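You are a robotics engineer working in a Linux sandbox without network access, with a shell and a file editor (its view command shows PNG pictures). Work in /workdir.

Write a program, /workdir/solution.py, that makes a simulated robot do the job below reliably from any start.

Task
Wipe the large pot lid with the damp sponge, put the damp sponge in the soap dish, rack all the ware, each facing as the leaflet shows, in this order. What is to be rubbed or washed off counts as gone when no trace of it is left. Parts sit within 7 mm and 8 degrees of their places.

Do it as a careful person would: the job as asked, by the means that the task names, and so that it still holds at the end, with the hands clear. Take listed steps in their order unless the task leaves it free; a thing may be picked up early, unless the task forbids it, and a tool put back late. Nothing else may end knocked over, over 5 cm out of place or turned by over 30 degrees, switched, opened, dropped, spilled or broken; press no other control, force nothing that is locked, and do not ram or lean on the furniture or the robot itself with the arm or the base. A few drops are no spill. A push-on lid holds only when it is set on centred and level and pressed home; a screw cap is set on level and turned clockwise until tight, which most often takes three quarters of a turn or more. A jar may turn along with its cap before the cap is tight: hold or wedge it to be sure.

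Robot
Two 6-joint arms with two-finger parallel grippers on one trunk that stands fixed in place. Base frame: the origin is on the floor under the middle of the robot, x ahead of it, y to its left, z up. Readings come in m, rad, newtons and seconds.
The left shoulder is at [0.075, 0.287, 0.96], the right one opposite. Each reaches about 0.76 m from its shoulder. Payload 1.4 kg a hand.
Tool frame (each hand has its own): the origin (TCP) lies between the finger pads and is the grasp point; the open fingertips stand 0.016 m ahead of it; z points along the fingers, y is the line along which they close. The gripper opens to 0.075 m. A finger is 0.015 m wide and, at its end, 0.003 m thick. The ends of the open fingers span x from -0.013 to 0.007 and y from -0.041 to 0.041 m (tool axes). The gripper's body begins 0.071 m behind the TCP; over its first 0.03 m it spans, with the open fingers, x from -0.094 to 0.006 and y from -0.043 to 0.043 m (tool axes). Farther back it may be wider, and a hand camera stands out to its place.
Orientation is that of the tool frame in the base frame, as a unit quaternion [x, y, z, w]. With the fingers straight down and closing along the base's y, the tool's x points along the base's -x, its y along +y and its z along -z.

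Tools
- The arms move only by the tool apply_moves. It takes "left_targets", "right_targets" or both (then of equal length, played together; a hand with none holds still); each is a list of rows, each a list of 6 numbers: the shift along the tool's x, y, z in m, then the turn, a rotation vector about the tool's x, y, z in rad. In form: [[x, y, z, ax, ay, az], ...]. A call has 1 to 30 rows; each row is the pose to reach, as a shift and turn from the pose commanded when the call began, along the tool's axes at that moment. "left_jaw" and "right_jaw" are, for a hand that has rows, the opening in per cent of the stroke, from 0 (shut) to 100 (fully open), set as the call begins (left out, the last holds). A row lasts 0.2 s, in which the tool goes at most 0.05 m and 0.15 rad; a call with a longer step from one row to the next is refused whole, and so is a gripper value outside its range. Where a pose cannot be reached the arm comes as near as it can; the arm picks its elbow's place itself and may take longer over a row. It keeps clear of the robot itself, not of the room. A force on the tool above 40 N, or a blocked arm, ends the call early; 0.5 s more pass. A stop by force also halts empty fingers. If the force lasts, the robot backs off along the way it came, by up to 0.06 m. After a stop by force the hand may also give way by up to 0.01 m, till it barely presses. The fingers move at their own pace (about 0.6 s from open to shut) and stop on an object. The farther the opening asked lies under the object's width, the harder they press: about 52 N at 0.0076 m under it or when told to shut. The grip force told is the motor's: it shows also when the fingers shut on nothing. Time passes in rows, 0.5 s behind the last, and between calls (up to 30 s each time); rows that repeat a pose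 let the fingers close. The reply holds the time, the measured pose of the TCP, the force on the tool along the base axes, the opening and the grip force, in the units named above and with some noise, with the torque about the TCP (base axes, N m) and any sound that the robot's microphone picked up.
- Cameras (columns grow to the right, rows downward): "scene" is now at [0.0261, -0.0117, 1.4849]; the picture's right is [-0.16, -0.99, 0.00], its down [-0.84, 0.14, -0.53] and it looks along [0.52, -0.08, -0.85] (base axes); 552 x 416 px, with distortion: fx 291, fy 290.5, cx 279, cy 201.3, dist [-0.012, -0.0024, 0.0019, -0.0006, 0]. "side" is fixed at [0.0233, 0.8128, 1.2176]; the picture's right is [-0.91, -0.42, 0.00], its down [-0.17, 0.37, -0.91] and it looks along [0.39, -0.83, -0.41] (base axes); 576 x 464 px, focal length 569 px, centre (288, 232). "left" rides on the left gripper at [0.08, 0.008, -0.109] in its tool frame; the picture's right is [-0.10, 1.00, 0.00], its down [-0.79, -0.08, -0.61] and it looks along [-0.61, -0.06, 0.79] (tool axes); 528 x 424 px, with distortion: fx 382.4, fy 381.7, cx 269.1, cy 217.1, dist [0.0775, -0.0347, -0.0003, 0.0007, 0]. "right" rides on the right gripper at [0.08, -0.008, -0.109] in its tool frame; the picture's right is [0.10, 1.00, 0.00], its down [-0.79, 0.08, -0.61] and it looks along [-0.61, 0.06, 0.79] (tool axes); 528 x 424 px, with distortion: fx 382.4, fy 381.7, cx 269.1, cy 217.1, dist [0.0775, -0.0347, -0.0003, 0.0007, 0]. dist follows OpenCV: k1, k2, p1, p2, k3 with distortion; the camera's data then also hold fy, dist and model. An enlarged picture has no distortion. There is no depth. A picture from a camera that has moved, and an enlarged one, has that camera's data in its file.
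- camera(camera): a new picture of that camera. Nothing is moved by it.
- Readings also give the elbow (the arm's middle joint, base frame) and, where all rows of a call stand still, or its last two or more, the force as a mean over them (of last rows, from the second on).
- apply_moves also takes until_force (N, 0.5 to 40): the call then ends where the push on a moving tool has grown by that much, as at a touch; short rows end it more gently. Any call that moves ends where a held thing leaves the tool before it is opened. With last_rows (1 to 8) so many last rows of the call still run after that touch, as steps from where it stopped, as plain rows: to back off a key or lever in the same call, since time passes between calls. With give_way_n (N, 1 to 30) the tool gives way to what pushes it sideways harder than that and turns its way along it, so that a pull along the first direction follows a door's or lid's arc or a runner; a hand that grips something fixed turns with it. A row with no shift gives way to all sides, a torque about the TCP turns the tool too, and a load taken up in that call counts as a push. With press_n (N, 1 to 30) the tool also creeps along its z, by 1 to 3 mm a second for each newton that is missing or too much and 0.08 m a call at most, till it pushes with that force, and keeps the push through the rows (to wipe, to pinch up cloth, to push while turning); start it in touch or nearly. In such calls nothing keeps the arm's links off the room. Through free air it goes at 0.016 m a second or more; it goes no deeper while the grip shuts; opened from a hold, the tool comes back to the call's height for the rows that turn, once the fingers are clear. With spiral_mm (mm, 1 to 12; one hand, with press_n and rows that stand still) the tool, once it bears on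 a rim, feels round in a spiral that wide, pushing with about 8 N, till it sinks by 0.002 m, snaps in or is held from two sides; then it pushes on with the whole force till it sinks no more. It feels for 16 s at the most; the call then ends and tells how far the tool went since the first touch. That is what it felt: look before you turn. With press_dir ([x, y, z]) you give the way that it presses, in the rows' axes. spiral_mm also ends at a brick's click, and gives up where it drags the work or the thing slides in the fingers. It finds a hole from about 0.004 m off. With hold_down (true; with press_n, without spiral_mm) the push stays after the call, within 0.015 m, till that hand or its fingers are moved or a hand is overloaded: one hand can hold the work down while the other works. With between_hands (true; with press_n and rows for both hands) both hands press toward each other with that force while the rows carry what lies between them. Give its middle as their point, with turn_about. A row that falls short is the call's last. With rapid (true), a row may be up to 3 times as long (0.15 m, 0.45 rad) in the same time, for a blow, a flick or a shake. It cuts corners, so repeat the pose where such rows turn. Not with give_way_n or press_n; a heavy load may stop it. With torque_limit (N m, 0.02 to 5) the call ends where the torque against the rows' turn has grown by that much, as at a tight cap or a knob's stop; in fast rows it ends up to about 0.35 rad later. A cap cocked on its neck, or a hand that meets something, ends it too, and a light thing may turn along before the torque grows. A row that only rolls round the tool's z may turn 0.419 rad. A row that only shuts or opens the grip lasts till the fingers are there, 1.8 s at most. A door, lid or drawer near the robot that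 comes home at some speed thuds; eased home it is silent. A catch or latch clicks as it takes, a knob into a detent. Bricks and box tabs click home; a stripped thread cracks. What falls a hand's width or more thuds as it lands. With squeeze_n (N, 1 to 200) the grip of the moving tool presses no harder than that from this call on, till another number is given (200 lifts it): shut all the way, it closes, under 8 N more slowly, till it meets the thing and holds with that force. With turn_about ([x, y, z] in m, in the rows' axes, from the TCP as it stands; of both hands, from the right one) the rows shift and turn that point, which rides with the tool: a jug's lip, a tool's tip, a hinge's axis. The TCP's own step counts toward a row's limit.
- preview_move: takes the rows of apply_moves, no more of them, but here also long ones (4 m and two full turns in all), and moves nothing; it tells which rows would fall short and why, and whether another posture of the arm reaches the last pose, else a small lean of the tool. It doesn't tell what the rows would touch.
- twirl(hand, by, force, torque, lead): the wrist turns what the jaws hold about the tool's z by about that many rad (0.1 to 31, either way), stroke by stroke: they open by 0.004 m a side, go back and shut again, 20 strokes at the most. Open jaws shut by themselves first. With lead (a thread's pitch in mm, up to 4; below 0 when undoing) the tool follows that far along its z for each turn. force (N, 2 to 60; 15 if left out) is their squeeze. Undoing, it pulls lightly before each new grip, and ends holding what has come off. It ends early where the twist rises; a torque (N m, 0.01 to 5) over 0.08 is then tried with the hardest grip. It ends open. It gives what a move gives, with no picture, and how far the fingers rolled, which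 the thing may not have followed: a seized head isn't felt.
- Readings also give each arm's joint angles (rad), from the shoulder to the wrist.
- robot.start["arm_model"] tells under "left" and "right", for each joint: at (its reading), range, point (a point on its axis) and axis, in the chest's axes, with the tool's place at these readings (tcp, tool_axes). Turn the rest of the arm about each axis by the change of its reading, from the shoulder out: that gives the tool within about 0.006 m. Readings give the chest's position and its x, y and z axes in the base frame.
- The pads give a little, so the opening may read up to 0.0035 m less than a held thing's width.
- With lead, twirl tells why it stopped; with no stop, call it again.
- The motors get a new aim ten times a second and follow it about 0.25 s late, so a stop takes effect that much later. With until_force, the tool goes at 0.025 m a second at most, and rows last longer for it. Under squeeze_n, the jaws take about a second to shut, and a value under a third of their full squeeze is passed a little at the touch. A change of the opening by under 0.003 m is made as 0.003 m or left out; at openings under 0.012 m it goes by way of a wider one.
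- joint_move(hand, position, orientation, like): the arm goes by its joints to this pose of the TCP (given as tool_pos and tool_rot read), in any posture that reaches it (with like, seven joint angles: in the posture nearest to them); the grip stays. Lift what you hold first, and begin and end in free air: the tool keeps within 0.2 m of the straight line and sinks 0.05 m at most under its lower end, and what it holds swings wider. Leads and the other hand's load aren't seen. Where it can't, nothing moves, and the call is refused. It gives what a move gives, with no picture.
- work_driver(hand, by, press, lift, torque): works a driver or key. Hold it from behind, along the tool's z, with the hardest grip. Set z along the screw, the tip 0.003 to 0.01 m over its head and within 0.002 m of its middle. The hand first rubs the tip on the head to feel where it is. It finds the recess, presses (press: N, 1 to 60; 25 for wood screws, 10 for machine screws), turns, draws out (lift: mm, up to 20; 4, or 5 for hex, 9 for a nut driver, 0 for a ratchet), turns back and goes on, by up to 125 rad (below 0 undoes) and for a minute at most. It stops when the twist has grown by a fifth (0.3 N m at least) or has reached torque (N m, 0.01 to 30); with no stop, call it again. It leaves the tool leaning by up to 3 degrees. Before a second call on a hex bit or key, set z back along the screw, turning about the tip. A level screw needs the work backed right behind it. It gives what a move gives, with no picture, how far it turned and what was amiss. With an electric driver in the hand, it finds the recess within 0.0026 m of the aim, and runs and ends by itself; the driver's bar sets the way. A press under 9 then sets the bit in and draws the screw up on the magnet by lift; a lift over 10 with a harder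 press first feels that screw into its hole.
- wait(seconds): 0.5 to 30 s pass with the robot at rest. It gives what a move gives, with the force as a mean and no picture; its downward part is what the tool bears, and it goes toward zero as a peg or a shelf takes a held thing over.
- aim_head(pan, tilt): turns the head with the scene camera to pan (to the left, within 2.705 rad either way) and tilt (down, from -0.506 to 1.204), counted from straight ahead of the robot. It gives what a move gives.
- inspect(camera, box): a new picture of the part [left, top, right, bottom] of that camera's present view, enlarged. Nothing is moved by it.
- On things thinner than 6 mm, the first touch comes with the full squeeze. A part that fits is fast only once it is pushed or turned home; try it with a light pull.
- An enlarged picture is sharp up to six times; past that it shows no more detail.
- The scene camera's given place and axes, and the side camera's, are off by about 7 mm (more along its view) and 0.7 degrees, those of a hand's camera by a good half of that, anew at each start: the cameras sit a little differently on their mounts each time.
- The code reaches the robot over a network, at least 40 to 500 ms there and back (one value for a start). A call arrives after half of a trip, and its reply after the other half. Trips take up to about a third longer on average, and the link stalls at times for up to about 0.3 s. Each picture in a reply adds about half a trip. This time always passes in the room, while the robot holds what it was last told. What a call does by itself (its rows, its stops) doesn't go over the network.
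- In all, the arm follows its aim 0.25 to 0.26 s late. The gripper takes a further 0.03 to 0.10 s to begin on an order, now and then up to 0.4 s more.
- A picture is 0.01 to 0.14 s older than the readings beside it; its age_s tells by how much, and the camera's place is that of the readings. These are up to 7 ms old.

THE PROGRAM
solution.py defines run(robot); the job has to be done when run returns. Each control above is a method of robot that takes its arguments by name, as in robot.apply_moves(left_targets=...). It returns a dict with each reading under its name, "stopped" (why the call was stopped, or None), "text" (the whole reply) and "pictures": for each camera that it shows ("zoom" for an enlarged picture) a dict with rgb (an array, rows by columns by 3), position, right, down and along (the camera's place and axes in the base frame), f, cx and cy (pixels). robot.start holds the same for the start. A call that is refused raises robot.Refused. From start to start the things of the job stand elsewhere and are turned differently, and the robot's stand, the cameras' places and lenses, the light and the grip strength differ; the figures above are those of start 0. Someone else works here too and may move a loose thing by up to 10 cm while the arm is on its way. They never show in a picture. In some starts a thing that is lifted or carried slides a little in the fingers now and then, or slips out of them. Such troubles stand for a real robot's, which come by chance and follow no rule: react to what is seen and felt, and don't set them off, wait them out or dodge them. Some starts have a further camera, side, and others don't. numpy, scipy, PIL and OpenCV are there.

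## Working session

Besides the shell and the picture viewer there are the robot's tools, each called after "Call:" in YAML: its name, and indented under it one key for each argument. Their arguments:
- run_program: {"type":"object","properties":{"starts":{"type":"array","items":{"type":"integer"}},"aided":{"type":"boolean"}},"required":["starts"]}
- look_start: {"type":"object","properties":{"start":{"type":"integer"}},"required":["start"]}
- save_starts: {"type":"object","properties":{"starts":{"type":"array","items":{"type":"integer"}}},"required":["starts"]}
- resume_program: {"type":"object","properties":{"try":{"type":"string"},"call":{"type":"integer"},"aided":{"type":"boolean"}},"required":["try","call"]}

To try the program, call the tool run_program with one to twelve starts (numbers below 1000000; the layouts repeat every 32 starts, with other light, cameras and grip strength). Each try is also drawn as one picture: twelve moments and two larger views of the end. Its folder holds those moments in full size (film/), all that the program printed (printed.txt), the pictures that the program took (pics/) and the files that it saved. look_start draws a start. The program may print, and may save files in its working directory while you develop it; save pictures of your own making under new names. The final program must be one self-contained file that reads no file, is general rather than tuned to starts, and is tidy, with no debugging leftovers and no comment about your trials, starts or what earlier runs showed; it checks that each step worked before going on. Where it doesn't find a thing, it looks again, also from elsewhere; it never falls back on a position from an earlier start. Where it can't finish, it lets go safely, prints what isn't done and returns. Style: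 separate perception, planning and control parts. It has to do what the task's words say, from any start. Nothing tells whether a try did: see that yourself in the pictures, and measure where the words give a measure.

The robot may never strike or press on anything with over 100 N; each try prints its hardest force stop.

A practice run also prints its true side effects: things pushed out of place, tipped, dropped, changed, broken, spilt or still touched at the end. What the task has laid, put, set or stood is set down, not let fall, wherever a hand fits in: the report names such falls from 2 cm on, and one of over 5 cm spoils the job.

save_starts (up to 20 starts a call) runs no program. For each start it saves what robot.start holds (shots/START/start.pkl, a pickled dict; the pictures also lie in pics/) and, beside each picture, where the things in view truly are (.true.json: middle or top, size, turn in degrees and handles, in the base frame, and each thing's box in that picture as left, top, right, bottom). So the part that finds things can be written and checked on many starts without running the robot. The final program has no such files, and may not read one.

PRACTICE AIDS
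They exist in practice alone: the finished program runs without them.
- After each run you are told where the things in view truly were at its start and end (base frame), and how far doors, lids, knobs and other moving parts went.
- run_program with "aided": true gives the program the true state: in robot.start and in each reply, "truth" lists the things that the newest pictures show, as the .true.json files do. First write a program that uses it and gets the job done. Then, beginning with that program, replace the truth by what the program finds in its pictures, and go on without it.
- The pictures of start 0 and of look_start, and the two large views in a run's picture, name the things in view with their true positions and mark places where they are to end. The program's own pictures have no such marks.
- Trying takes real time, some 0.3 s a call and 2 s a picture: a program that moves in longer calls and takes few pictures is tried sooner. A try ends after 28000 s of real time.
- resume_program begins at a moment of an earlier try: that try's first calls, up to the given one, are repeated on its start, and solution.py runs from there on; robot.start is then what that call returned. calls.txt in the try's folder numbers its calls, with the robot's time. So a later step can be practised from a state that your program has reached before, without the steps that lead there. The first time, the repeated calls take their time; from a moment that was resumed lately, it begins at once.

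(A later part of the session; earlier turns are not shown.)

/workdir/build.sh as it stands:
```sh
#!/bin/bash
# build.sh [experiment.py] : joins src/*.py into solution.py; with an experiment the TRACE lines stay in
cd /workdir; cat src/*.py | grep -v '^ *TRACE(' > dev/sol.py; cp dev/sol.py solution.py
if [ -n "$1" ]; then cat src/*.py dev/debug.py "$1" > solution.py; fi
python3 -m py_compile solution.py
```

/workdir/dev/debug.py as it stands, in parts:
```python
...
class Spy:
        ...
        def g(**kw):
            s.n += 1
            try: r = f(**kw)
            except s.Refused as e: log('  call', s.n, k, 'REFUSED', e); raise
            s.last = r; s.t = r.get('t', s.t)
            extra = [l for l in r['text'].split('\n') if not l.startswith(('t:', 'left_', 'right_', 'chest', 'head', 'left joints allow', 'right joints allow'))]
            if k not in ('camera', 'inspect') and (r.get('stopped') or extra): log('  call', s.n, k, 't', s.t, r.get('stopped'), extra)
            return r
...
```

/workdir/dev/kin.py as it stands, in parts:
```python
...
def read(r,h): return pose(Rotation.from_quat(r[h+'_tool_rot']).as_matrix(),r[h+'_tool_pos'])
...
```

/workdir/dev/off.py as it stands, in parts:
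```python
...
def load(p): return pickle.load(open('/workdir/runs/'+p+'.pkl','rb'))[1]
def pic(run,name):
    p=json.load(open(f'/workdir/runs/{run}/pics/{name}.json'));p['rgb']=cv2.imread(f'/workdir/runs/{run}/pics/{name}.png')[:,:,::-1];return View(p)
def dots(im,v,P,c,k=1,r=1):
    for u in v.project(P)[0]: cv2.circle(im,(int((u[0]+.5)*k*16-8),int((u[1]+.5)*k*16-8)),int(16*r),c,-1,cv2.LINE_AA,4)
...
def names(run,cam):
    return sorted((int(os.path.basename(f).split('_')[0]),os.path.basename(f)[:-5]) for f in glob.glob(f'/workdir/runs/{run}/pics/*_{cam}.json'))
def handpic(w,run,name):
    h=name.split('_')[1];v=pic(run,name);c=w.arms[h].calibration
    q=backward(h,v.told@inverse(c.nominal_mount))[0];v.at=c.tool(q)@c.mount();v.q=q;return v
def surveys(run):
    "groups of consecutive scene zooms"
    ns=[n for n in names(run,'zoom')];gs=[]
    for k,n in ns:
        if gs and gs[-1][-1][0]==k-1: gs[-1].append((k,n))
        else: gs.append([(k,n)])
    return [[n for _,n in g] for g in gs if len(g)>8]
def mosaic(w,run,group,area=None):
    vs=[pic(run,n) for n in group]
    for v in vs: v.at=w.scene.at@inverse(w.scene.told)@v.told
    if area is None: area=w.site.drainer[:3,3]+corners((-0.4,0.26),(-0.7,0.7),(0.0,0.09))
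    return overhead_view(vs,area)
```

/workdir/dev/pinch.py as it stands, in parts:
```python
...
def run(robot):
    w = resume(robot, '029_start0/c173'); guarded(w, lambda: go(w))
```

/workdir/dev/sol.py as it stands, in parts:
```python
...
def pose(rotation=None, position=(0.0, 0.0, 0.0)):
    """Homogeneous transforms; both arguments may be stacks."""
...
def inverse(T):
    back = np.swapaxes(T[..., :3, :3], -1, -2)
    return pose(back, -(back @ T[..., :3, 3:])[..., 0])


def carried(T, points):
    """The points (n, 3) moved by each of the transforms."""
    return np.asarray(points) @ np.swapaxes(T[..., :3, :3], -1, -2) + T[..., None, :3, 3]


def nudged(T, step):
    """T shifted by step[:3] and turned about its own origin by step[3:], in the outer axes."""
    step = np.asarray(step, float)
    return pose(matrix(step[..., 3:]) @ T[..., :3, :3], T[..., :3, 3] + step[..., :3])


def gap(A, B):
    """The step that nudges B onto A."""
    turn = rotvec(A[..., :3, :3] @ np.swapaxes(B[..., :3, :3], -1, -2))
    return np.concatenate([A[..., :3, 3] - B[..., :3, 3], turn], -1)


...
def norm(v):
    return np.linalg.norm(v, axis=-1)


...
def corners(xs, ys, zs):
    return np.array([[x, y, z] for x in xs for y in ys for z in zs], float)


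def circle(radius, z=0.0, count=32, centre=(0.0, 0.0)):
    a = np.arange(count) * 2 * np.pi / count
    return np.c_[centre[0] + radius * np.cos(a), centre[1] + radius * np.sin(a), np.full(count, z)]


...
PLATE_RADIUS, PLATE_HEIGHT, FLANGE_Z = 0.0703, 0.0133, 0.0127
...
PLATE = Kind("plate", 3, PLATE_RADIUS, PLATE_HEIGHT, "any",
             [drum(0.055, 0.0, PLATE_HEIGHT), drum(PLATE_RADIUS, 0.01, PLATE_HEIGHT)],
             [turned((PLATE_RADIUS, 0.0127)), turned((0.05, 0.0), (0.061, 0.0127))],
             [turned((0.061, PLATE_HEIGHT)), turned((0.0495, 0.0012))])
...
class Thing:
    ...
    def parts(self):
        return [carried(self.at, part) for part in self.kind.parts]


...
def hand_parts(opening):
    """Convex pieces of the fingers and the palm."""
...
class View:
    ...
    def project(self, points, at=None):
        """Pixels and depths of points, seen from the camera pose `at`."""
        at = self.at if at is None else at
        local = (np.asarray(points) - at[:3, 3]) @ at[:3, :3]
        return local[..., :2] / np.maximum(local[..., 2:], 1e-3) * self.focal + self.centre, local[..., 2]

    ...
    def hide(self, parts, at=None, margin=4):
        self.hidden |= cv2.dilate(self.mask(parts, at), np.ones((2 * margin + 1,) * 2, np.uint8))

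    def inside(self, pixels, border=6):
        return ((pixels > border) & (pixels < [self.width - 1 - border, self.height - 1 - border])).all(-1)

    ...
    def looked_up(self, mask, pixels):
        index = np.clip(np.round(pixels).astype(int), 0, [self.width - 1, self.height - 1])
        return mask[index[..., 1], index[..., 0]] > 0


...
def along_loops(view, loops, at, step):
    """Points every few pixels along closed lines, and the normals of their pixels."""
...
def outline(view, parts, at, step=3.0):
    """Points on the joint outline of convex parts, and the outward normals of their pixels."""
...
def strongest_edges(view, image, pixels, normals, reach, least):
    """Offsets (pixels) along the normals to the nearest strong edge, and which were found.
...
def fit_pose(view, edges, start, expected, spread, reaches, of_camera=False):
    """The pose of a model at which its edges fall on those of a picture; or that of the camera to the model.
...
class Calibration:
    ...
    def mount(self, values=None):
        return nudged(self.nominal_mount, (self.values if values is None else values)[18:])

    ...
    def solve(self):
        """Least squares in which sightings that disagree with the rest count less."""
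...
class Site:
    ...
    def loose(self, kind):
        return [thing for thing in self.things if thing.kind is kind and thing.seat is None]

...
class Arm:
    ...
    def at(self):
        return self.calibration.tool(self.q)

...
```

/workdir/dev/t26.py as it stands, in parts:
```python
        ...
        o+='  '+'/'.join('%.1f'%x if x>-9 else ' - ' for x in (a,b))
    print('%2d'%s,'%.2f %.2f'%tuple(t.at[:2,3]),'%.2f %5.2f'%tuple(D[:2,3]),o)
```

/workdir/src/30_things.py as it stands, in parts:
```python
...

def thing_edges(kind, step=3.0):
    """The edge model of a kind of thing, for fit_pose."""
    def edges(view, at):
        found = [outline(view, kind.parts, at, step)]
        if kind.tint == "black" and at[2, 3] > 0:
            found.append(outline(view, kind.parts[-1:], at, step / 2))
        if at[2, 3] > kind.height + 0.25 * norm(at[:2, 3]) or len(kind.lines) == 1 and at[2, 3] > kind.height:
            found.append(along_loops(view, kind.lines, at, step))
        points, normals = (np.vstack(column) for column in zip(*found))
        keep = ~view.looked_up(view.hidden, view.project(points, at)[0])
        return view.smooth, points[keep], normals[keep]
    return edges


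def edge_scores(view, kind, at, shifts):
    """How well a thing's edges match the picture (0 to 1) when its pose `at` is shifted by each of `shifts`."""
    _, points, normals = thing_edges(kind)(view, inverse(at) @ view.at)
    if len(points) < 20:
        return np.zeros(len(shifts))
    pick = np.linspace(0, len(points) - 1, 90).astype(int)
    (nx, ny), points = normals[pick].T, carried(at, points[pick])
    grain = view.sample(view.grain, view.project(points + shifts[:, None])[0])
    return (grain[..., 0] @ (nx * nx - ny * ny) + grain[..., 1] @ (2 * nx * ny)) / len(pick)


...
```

View /workdir/pics/m.png

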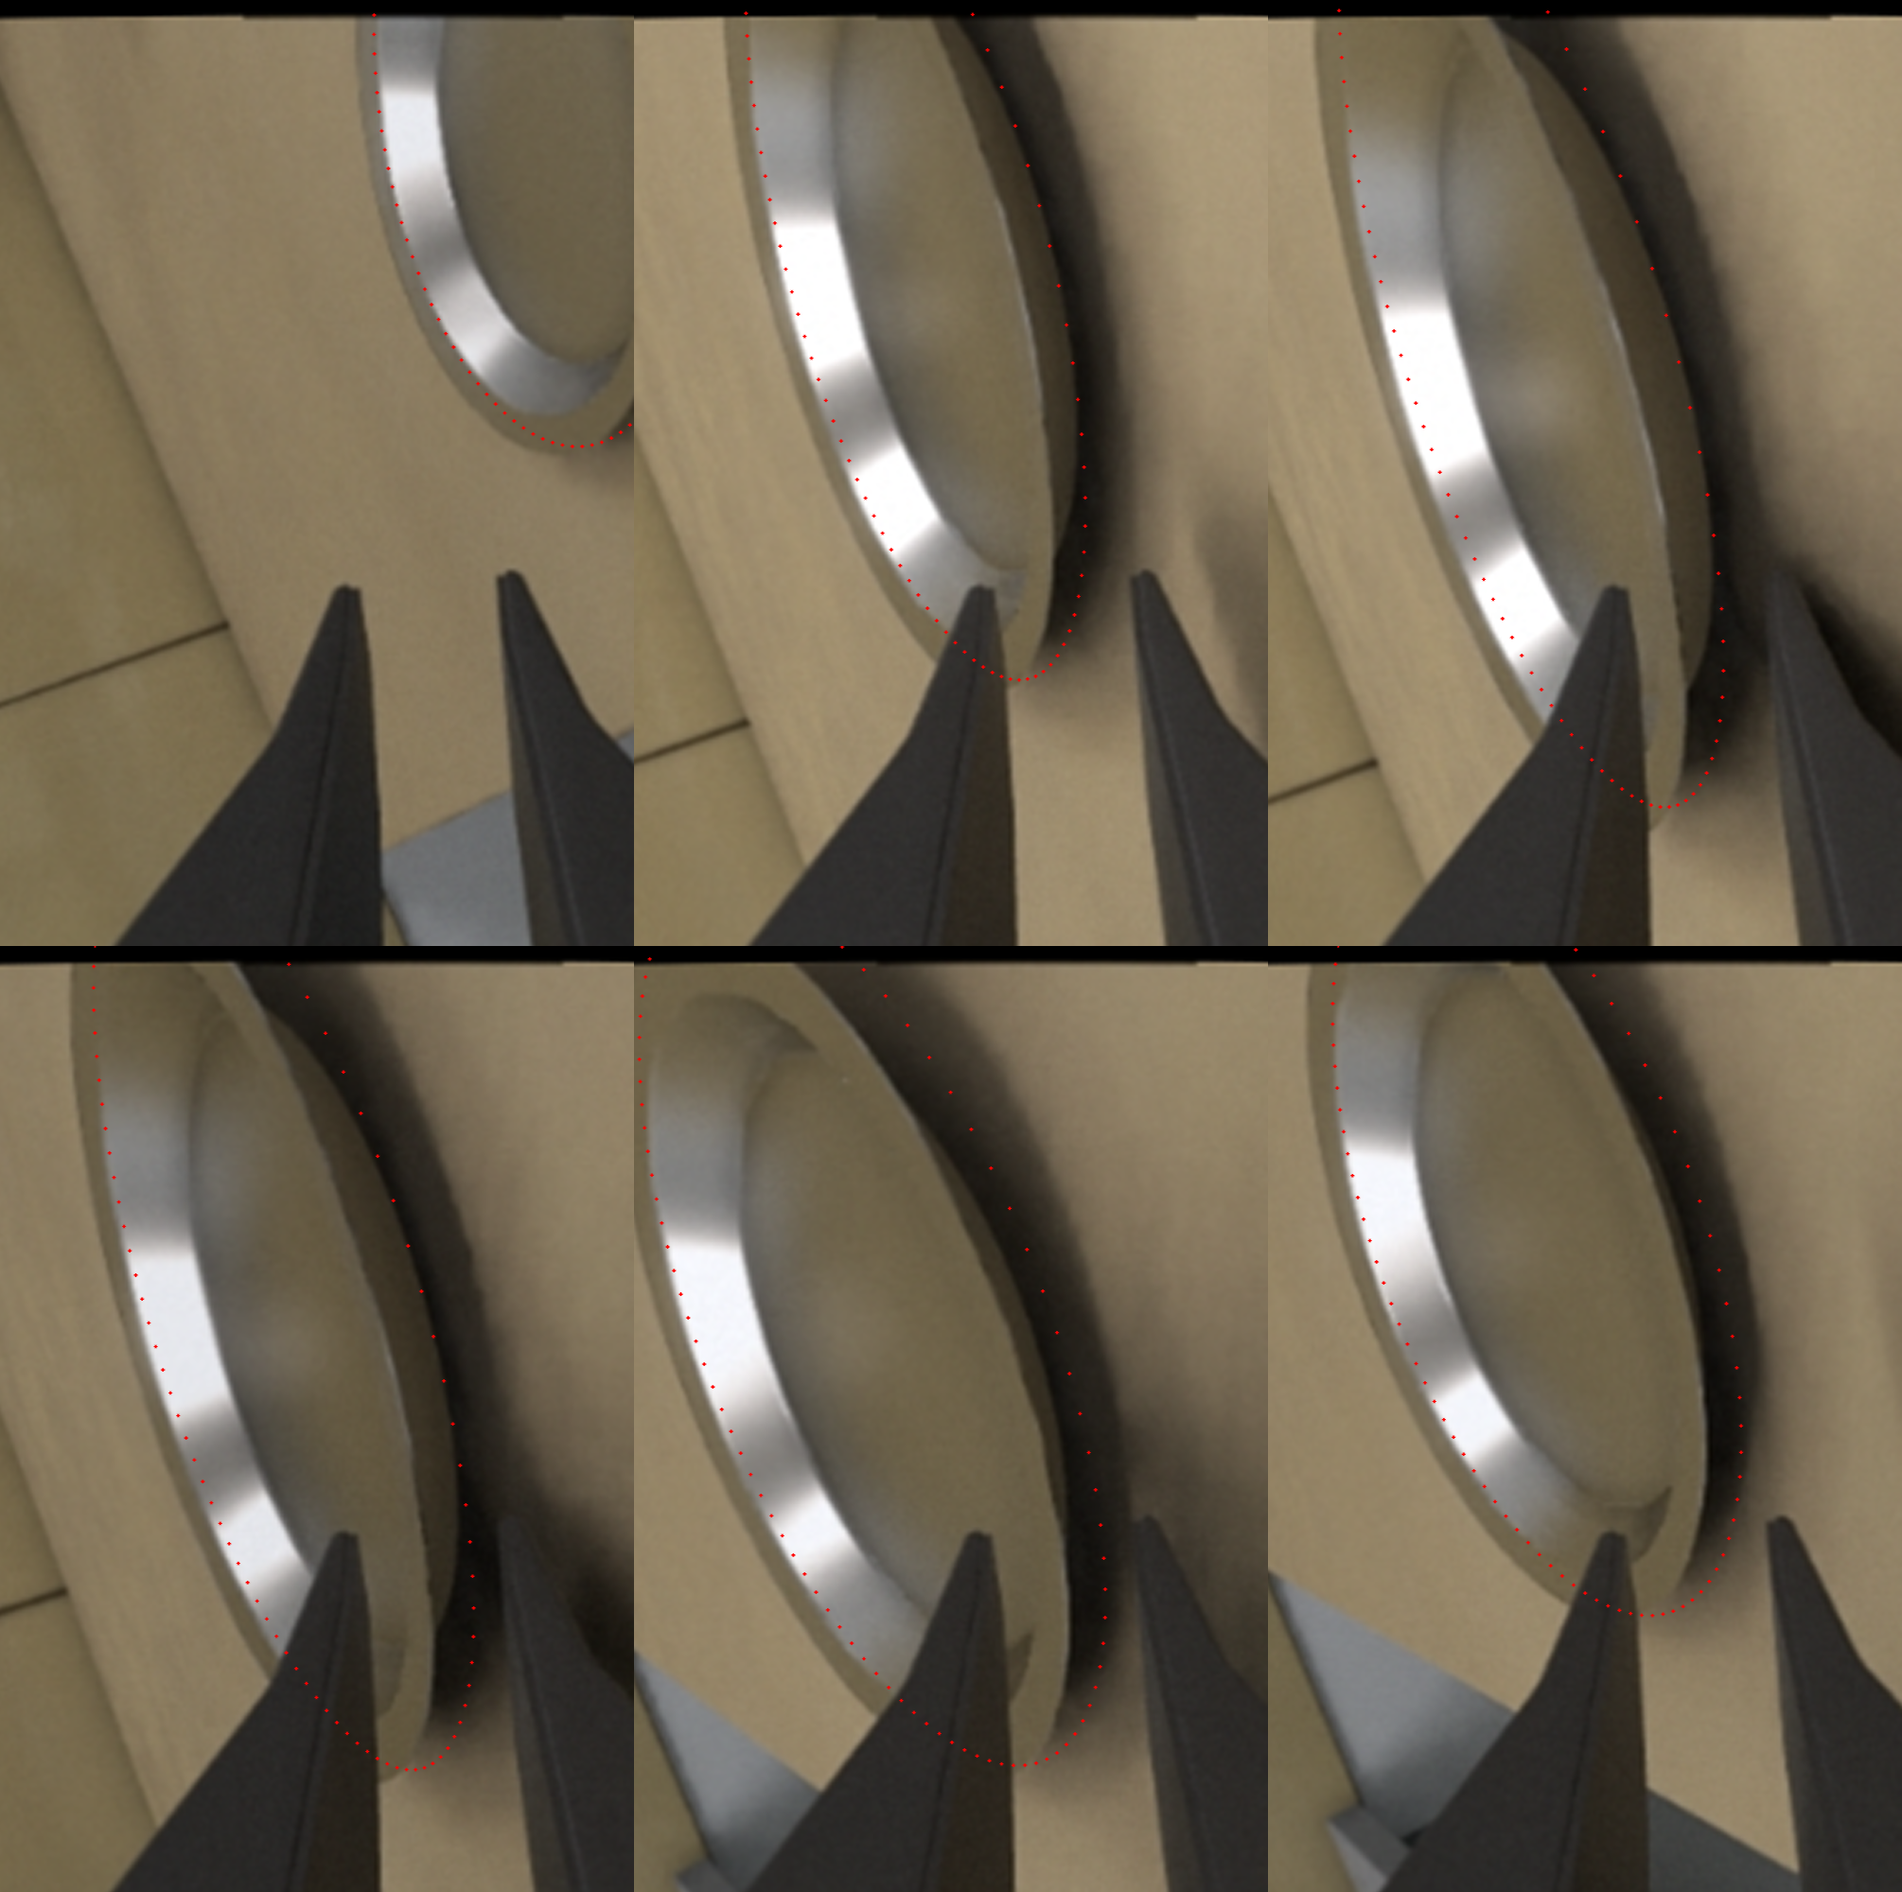

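```bash
cd /workdir && python3 - <<'P'
p='src/30_things.py';s=open(p).read()
a=s.index('def thing_edges');b=s.index('def edge_scores')
s=s[:a]+'''def inner_edges(view, kind, at, step):
    """The edges that show within a thing's outline; on a plate those of its wall, where that faces the camera."""
    points, normals = along_loops(view, kind.lines, at, step)
    camera = at[:3, 3]
    if kind is PLATE:
        wall = Z - points * [1.0, 1.0, 0.0] * 1.05 / norm(points[:, :2])[:, None]
        seen = np.sign(camera[2] - FLANGE_Z) * ((camera - points) * wall).sum(1) > 0.15 * norm(camera - points)
    else:
        seen = camera[2] > points[:, 2]
    return points[seen], normals[seen]


def thing_edges(kind, step=3.0):
    """The edge model of a kind of thing, for fit_pose."""
    def edges(view, at):
        found = [outline(view, kind.parts, at, step), inner_edges(view, kind, at, step)]
        if kind.tint == "black" and at[2, 3] > 0:
            found.append(outline(view, kind.parts[-1:], at, step / 2))
        if kind is PLATE and at[2, 3] > FLANGE_Z:
            found[0] = along_loops(view, kind.parts[:1], at, step)
        points, normals = (np.vstack(column) for column in zip(*found))
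        keep = ~view.looked_up(view.hidden, view.project(points, at)[0])
        return view.smooth, points[keep], normals[keep]
    return edges


'''+s[b:]
open(p,'w').write(s)
P
./build.sh; cd dev; cat > t1.py <<'P'
from off import *
R='030_start0';w=load('029_start0/c173');ns=[n for k,n in names(R,'left')]
t=max(w.site.loose(PLATE),key=lambda t:t.at[1,3]);ims=[]
c=w.arms['left'].calibration
def hp(n,op=0.016):
    v=handpic(w,R,n);v.hide(hand_parts(op),c.mount(),4);return v
st=np.arange(-0.012,0.0121,0.001);S=corners(st,st,np.arange(-0.008,0.0081,0.001))
for k,n in enumerate(ns[:93:3]):
    v=hp(n);t0=time.time()
    sc=edge_scores(v,PLATE,t.at,S);o=np.argsort(-sc);far=[i for i in o if norm(S[i]-S[o[0]])>0.0045][0]
    f=fit_pose(v,thing_edges(PLATE),pose(None,S[o[0]])@t.at,t.at,(0.02,0.02,0.005,0.015,0.015,0.001),(4,3,2,2))
    print(n,'%.2f'%sc[o[0]],S[o[0]]*1000,'2nd %.2f'%sc[far],S[far]*1000,'fit',gap(f.at,t.at)*1000,'%.2f %.2f'%(f.share,edge_scores(v,PLATE,f.at,np.zeros((1,3)))[0]),'h %.0f'%(v.at[2,3]*1000))
    if k in (0,1,2,3,16,30):
        im=cv2.resize(v.rgb[:,:,::-1],None,fx=3.5,fy=3.5,interpolation=cv2.INTER_CUBIC)
        dots(im,v,carried(f.at,thing_edges(PLATE,5.0)(v,inverse(f.at)@v.at)[1]),(0,0,255),3.5,1.3)
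        ims.append(im[:950,500:1140])
cv2.imwrite('/workdir/pics/m.png',np.vstack([np.hstack(ims[:3]),np.hstack(ims[3:])]))
P
python3 t1.py
```

```text
205_left 0.78 [ 4. -1.  3.] 2nd 0.77 [0. 0. 5.] fit [ 6.11 -1.65  1.14  8.83 -5.17  0.  ] 0.67 0.79 h 171
220_left 0.83 [12. -2.  2.] 2nd 0.82 [7. 0. 4.] fit [11.8  -0.35  2.41  6.55 -5.01  0.  ] 0.67 0.80 h 92
233_left 0.82 [9. 0. 3.] 2nd 0.80 [3. 1. 5.] fit [ 9.84  1.33  2.74  8.22 -2.21  0.  ] 0.63 0.79 h 91
243_left 0.82 [10.  0.  2.] 2nd 0.80 [5. 0. 4.] fit [10.86  1.07  1.77  6.75 -3.02 -0.  ] 0.66 0.82 h 91
254_left 0.75 [4. 1. 4.] 2nd 0.70 [0. 0. 6.] fit [ 4.87  1.09  3.21 15.07 -2.38  0.  ] 0.60 0.77 h 144
264_left 0.81 [11.  0.  1.] 2nd 0.79 [ 5. -1.  3.] fit [ 5.13 -0.37  2.57  7.52  9.49  0.  ] 0.59 0.81 h 71
275_left 0.81 [10. -1.  1.] 2nd 0.79 [ 5. -2.  3.] fit [8.36 0.71 1.61 6.19 2.43 0.  ] 0.64 0.82 h 89
287_left 0.81 [7. 1. 3.] 2nd 0.80 [12.  2.  1.] fit [ 8.48  2.66  2.29  7.71 -0.46  0.  ] 0.65 0.82 h 92
299_left 0.79 [6. 0. 3.] 2nd 0.78 [11.  1.  1.] fit [ 7.71  2.2   2.53  7.3  -0.2  -0.  ] 0.64 0.80 h 104
312_left 0.80 [6. 1. 3.] 2nd 0.79 [11.  2.  1.] fit [ 7.66  2.31  2.42  7.96 -0.18  0.  ] 0.64 0.79 h 105
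324_left 0.78 [9. 1. 2.] 2nd 0.77 [4. 0. 4.] fit [6.72 1.86 2.7  7.02 1.31 0.  ] 0.64 0.77 h 104
336_left 0.76 [3. 1. 4.] 2nd 0.71 [7. 3. 1.] fit [ 4.69  1.94  2.77  9.1  -0.66 -0.  ] 0.65 0.77 h 153
348_left 0.77 [8. 0. 2.] 2nd 0.75 [ 4. -1.  4.] fit [5.52 0.48 2.83 6.57 7.21 0.  ] 0.60 0.77 h 81
359_left 0.78 [ 7. -1.  2.] 2nd 0.77 [12.  0.  0.] fit [8.15 0.41 1.68 6.47 1.77 0.  ] 0.62 0.78 h 101
374_left 0.78 [7. 2. 3.] 2nd 0.77 [12.  2.  1.] fit [ 7.77  2.46  2.48  8.28 -0.3   0.  ] 0.63 0.77 h 102
385_left 0.77 [2. 1. 5.] 2nd 0.75 [6. 2. 3.] fit [ 6.06  1.81  2.99  9.07 -2.73  0.  ] 0.61 0.78 h 123
399_left 0.76 [4. 2. 4.] 2nd 0.74 [8. 3. 2.] fit [ 5.5   2.17  3.14 11.83 -0.98 -0.  ] 0.60 0.78 h 120
410_left 0.76 [4. 1. 4.] 2nd 0.75 [0. 0. 6.] fit [ 5.87  2.25  3.08 10.5  -0.96 -0.  ] 0.59 0.75 h 119
423_left 0.77 [4. 0. 3.] 2nd 0.73 [ 1. -2.  6.] fit [ 4.62  0.22  2.9   8.47 -1.42  0.  ] 0.70 0.79 h 164
434_left 0.76 [5. 0. 4.] 2nd 0.74 [ 9. -1.  2.] fit [ 5.88  0.04  3.18  7.12  3.79 -0.  ] 0.61 0.77 h 91
444_left 0.76 [3. 0. 4.] 2nd 0.75 [ 7. -1.  2.] fit [ 5.06  0.23  2.99 14.96  0.29  0.  ] 0.59 0.76 h 117
455_left 0.76 [4. 1. 4.] 2nd 0.75 [-1.  1.  6.] fit [ 5.83  1.97  2.97  9.26 -0.19 -0.  ] 0.58 0.77 h 120
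468_left 0.75 [2. 1. 5.] 2nd 0.74 [6. 2. 3.] fit [ 3.91  1.7   3.83 13.71  0.11  0.  ] 0.61 0.76 h 140
481_left 0.74 [3. 1. 5.] 2nd 0.71 [-2.  3.  7.] fit [ 4.14  1.9   3.97 14.51 -0.44  0.  ] 0.59 0.75 h 137
490_left 0.74 [3. 1. 5.] 2nd 0.70 [7. 2. 3.] fit [ 3.86  1.87  4.29 15.61  0.57  0.  ] 0.58 0.75 h 134
507_left 0.81 [4. 1. 3.] 2nd 0.76 [ 1. -1.  6.] fit [ 4.75  1.39  2.76  6.36 -4.92  0.  ] 0.74 0.80 h 176
519_left 0.71 [5. 0. 4.] 2nd 0.69 [1. 1. 6.] fit [ 5.25  0.53  3.59  5.9   0.36 -0.  ] 0.57 0.74 h 103
532_left 0.75 [3. 0. 4.] 2nd 0.72 [-2.  0.  6.] fit [ 4.08 -0.51  3.27 13.99  2.23 -0.  ] 0.57 0.76 h 132
547_left 0.77 [3. 1. 4.] 2nd 0.77 [7. 2. 2.] fit [ 5.5   2.22  2.55 11.71 -4.11 -0.  ] 0.63 0.79 h 177
560_left 0.80 [8. 1. 2.] 2nd 0.78 [3. 0. 4.] fit [7.57 2.34 2.3  7.31 0.6  0.  ] 0.63 0.79 h 101
569_left 0.76 [4. 1. 4.] 2nd 0.74 [-1.  1.  6.] fit [ 5.26  1.95  3.25 12.87 -0.38  0.  ] 0.61 0.76 h 122
```

View /workdir/pics/m.png

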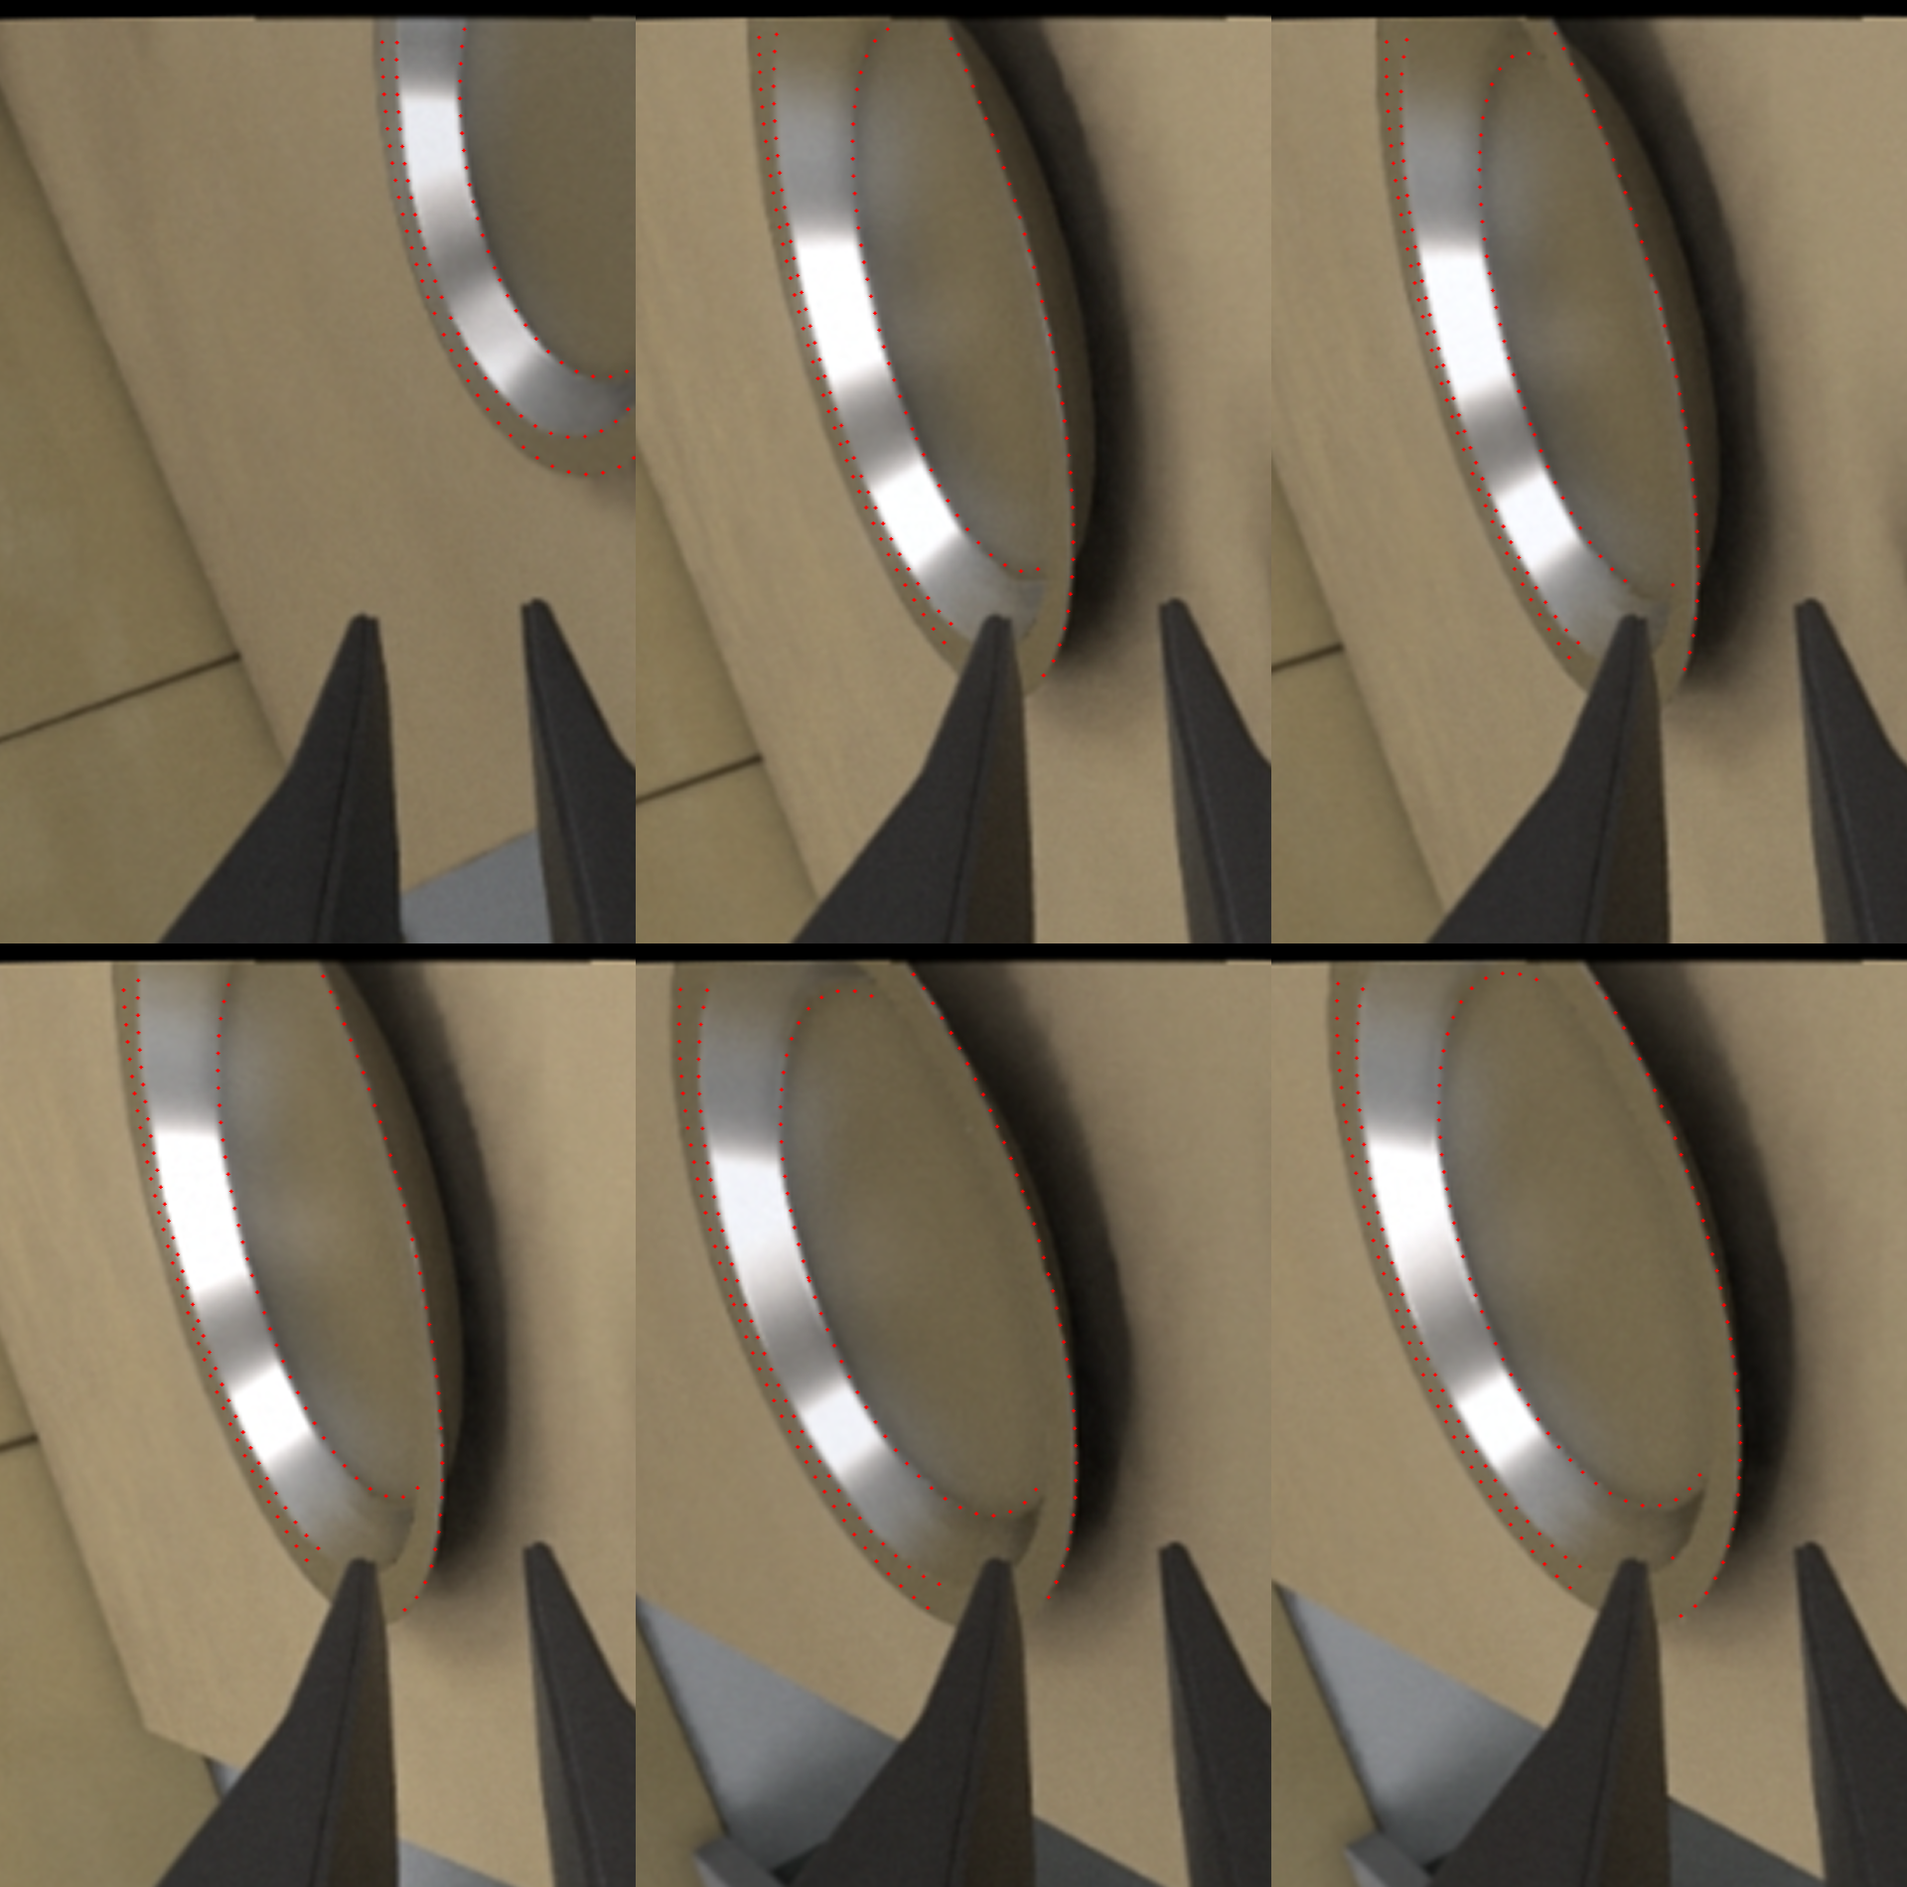

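```bash
cd /workdir/dev && cat > t2.py <<'P'
from off import *
from scipy.optimize import least_squares
R='030_start0';w=load('029_start0/c173');ns=[n for k,n in names(R,'left')]
t=max(w.site.loose(PLATE),key=lambda t:t.at[1,3]);c=w.arms['left'].calibration
def hp(n,op=0.016):
    v=handpic(w,R,n);v.hide(hand_parts(op),c.mount(),4);return v
views=[(hp(n),pose(None,[.005,.001,.003])@t.at) for n in ns[:93:3]]
gs=surveys('029_start0');m=mosaic(w,'029_start0',gs[1])
for n in gs[1]:
    v=pic('029_start0',n);v.at=w.scene.at@inverse(w.scene.told)@v.told
    for p in w.site.loose(PLATE):
        if v.inside(v.project(carried(p.at,circle(.07,.013)))[0]).mean()>.4: views.append((v,p.at))
print(len(views))
P0=np.array([70.0,13.5,61,12.3,49.5,1.0,50,0.9])/1000   # rim, crest, bottom, base radius, thickness
A=np.arange(180)*np.pi/90
def model(P,cam):
    out=[]
    ring=lambda r,z:np.c_[r*np.cos(A),r*np.sin(A),np.full(len(A),z)]
    rad=np.c_[np.cos(A),np.sin(A),0*A]
    rim=ring(P[0],P[1]);d=cam-rim;near=(d*rad).sum(1)/norm(d)
    rim[:,2]-=P[7]*(near>0)
    out.append((rim,np.ones(len(A),bool)))
    for r,z in ((P[2],P[3]),(P[4],P[5])):
        p=ring(r,z);d=cam-p;out.append((p,(d*(Z-1.05*rad)).sum(1)/norm(d)>0.25))
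    p=ring(P[6],0);d=cam-p;out.append((p,d[:,2]/(d*rad).sum(1).clip(1e-6)<0.42))
    return np.vstack([o[0] for o in out]),np.concatenate([o[1] for o in out])
poses=[at for v,at in views];P=P0.copy()
for it,reach in enumerate((4,3,2,1.5,1.5,1.5)):
    obs=[]
    for (v,_),at in zip(views,poses):
        cam=inverse(at)@v.at;p,ok=model(P,cam[:3,3]);px=v.project(p,cam)[0].reshape(4,-1,2)
        tg=(np.roll(px,-1,1)-np.roll(px,1,1)).reshape(-1,2);nm=tg[:,::-1]*[1,-1]/norm(tg)[:,None];px=px.reshape(-1,2)
        ok&=v.inside(px)&~v.looked_up(v.hidden,px)
        off,f=strongest_edges(v,v.smooth,px,nm,reach,3.0);ok&=f
        obs.append((ok,(px+off[:,None]*nm)[ok],nm[ok]))
    def res(P,k,at):
        v=views[k][0];cam=inverse(at)@v.at;ok,aim,nm=obs[k]
        return np.r_[((v.project(model(P,cam[:3,3])[0][ok],cam)[0]-aim)*nm).sum(1)/.5,gap(at,views[k][1])/([.01,.01,.005,.02,.02,1e-3] if k<31 else [.01,.01,1e-4,1e-3,1e-3,1e-3])*3]
    for _ in range(3):
        n=8+6*len(views);H=np.zeros((n,n));g=np.zeros(n);H[:8,:8]+=np.eye(8)/.002**2;g[:8]+=(P-P0)/.002**2;tot=[]
        for k,at in enumerate(poses):
            r=res(P,k,at);J=np.array([res(P+e,k,at)-r for e in np.eye(8)*1e-6]+[res(P,k,nudged(at,e))-r for e in np.eye(6)*1e-6]).T*1e6
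            wt=1/(1+r**2/max(reach*.6,1)**2);wt[-6:]=1;ix=np.r_[0:8,8+6*k:14+6*k];H[np.ix_(ix,ix)]+=J.T@(J*wt[:,None]);g[ix]+=J.T@(r*wt);tot+=list(r[:-6])
        s=-np.linalg.solve(H,g);P=P+s[:8];poses=[nudged(at,s[8+6*k:14+6*k]) for k,at in enumerate(poses)]
    print(P*1000,len(tot),np.median(np.abs(tot))*.5)
for k,at in enumerate(poses[:31:2]): print(gap(at,t.at)*1000)
P
python3 t2.py; python3 - <<'P'
import cv2
im=cv2.imread('/workdir/runs/029_start0/pics/243_left.png')
cv2.imwrite('/workdir/pics/m.png',cv2.resize(im[90:215,215:310],None,fx=8,fy=8,interpolation=cv2.INTER_CUBIC))
P
```

```text
37
[69.69 14.65 60.67 12.92 50.09  1.23 50.    0.82] 11360 0.3365015039128303
[69.57 14.99 60.61 13.09 50.2   1.42 50.    0.99] 11285 0.2569036090792606
[69.54 15.07 60.57 13.17 50.21  1.5  50.    0.97] 11218 0.25254752822597465
[69.53 15.08 60.55 13.19 50.21  1.51 50.    0.95] 11144 0.24649984073506864
[69.52 15.1  60.55 13.2  50.21  1.52 50.    0.97] 11143 0.24705375013759953
[69.51 15.09 60.54 13.19 50.2   1.52 50.    0.97] 11159 0.24343741296657523
[-1.04  1.28  4.5   9.84 -4.02  0.  ]
[ 3.75  3.27  4.1  10.32 -8.58 -0.  ]
[ 2.92  0.86  3.49 12.27 -9.   -0.  ]
[ 5.07  0.62  2.04  8.61 -7.31 -0.  ]
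[ 3.17  1.71  3.47 10.28 -6.93 -0.  ]
[ 3.44  2.09  3.25  9.22 -7.84 -0.  ]
[ 3.61  0.68  2.83  8.9  -5.35  0.  ]
[ 4.13  2.43  3.09  9.89 -8.6  -0.  ]
[ 2.56  1.51  3.5   9.92 -7.59 -0.  ]
[ 2.67 -0.3   3.51  8.83 -9.57  0.  ]
[ 3.58 -0.21  2.64  8.82 -7.68 -0.  ]
[ 2.18  1.18  3.69  9.85 -7.15 -0.  ]
[ 1.95  1.03  4.2   9.92 -6.   -0.  ]
[ 3.25  0.42  3.69  9.79 -8.39  0.  ]
[  2.92   1.69   2.92  11.49 -10.47   0.  ]
[ 2.45  1.46  3.63  9.8  -7.05 -0.  ]
```

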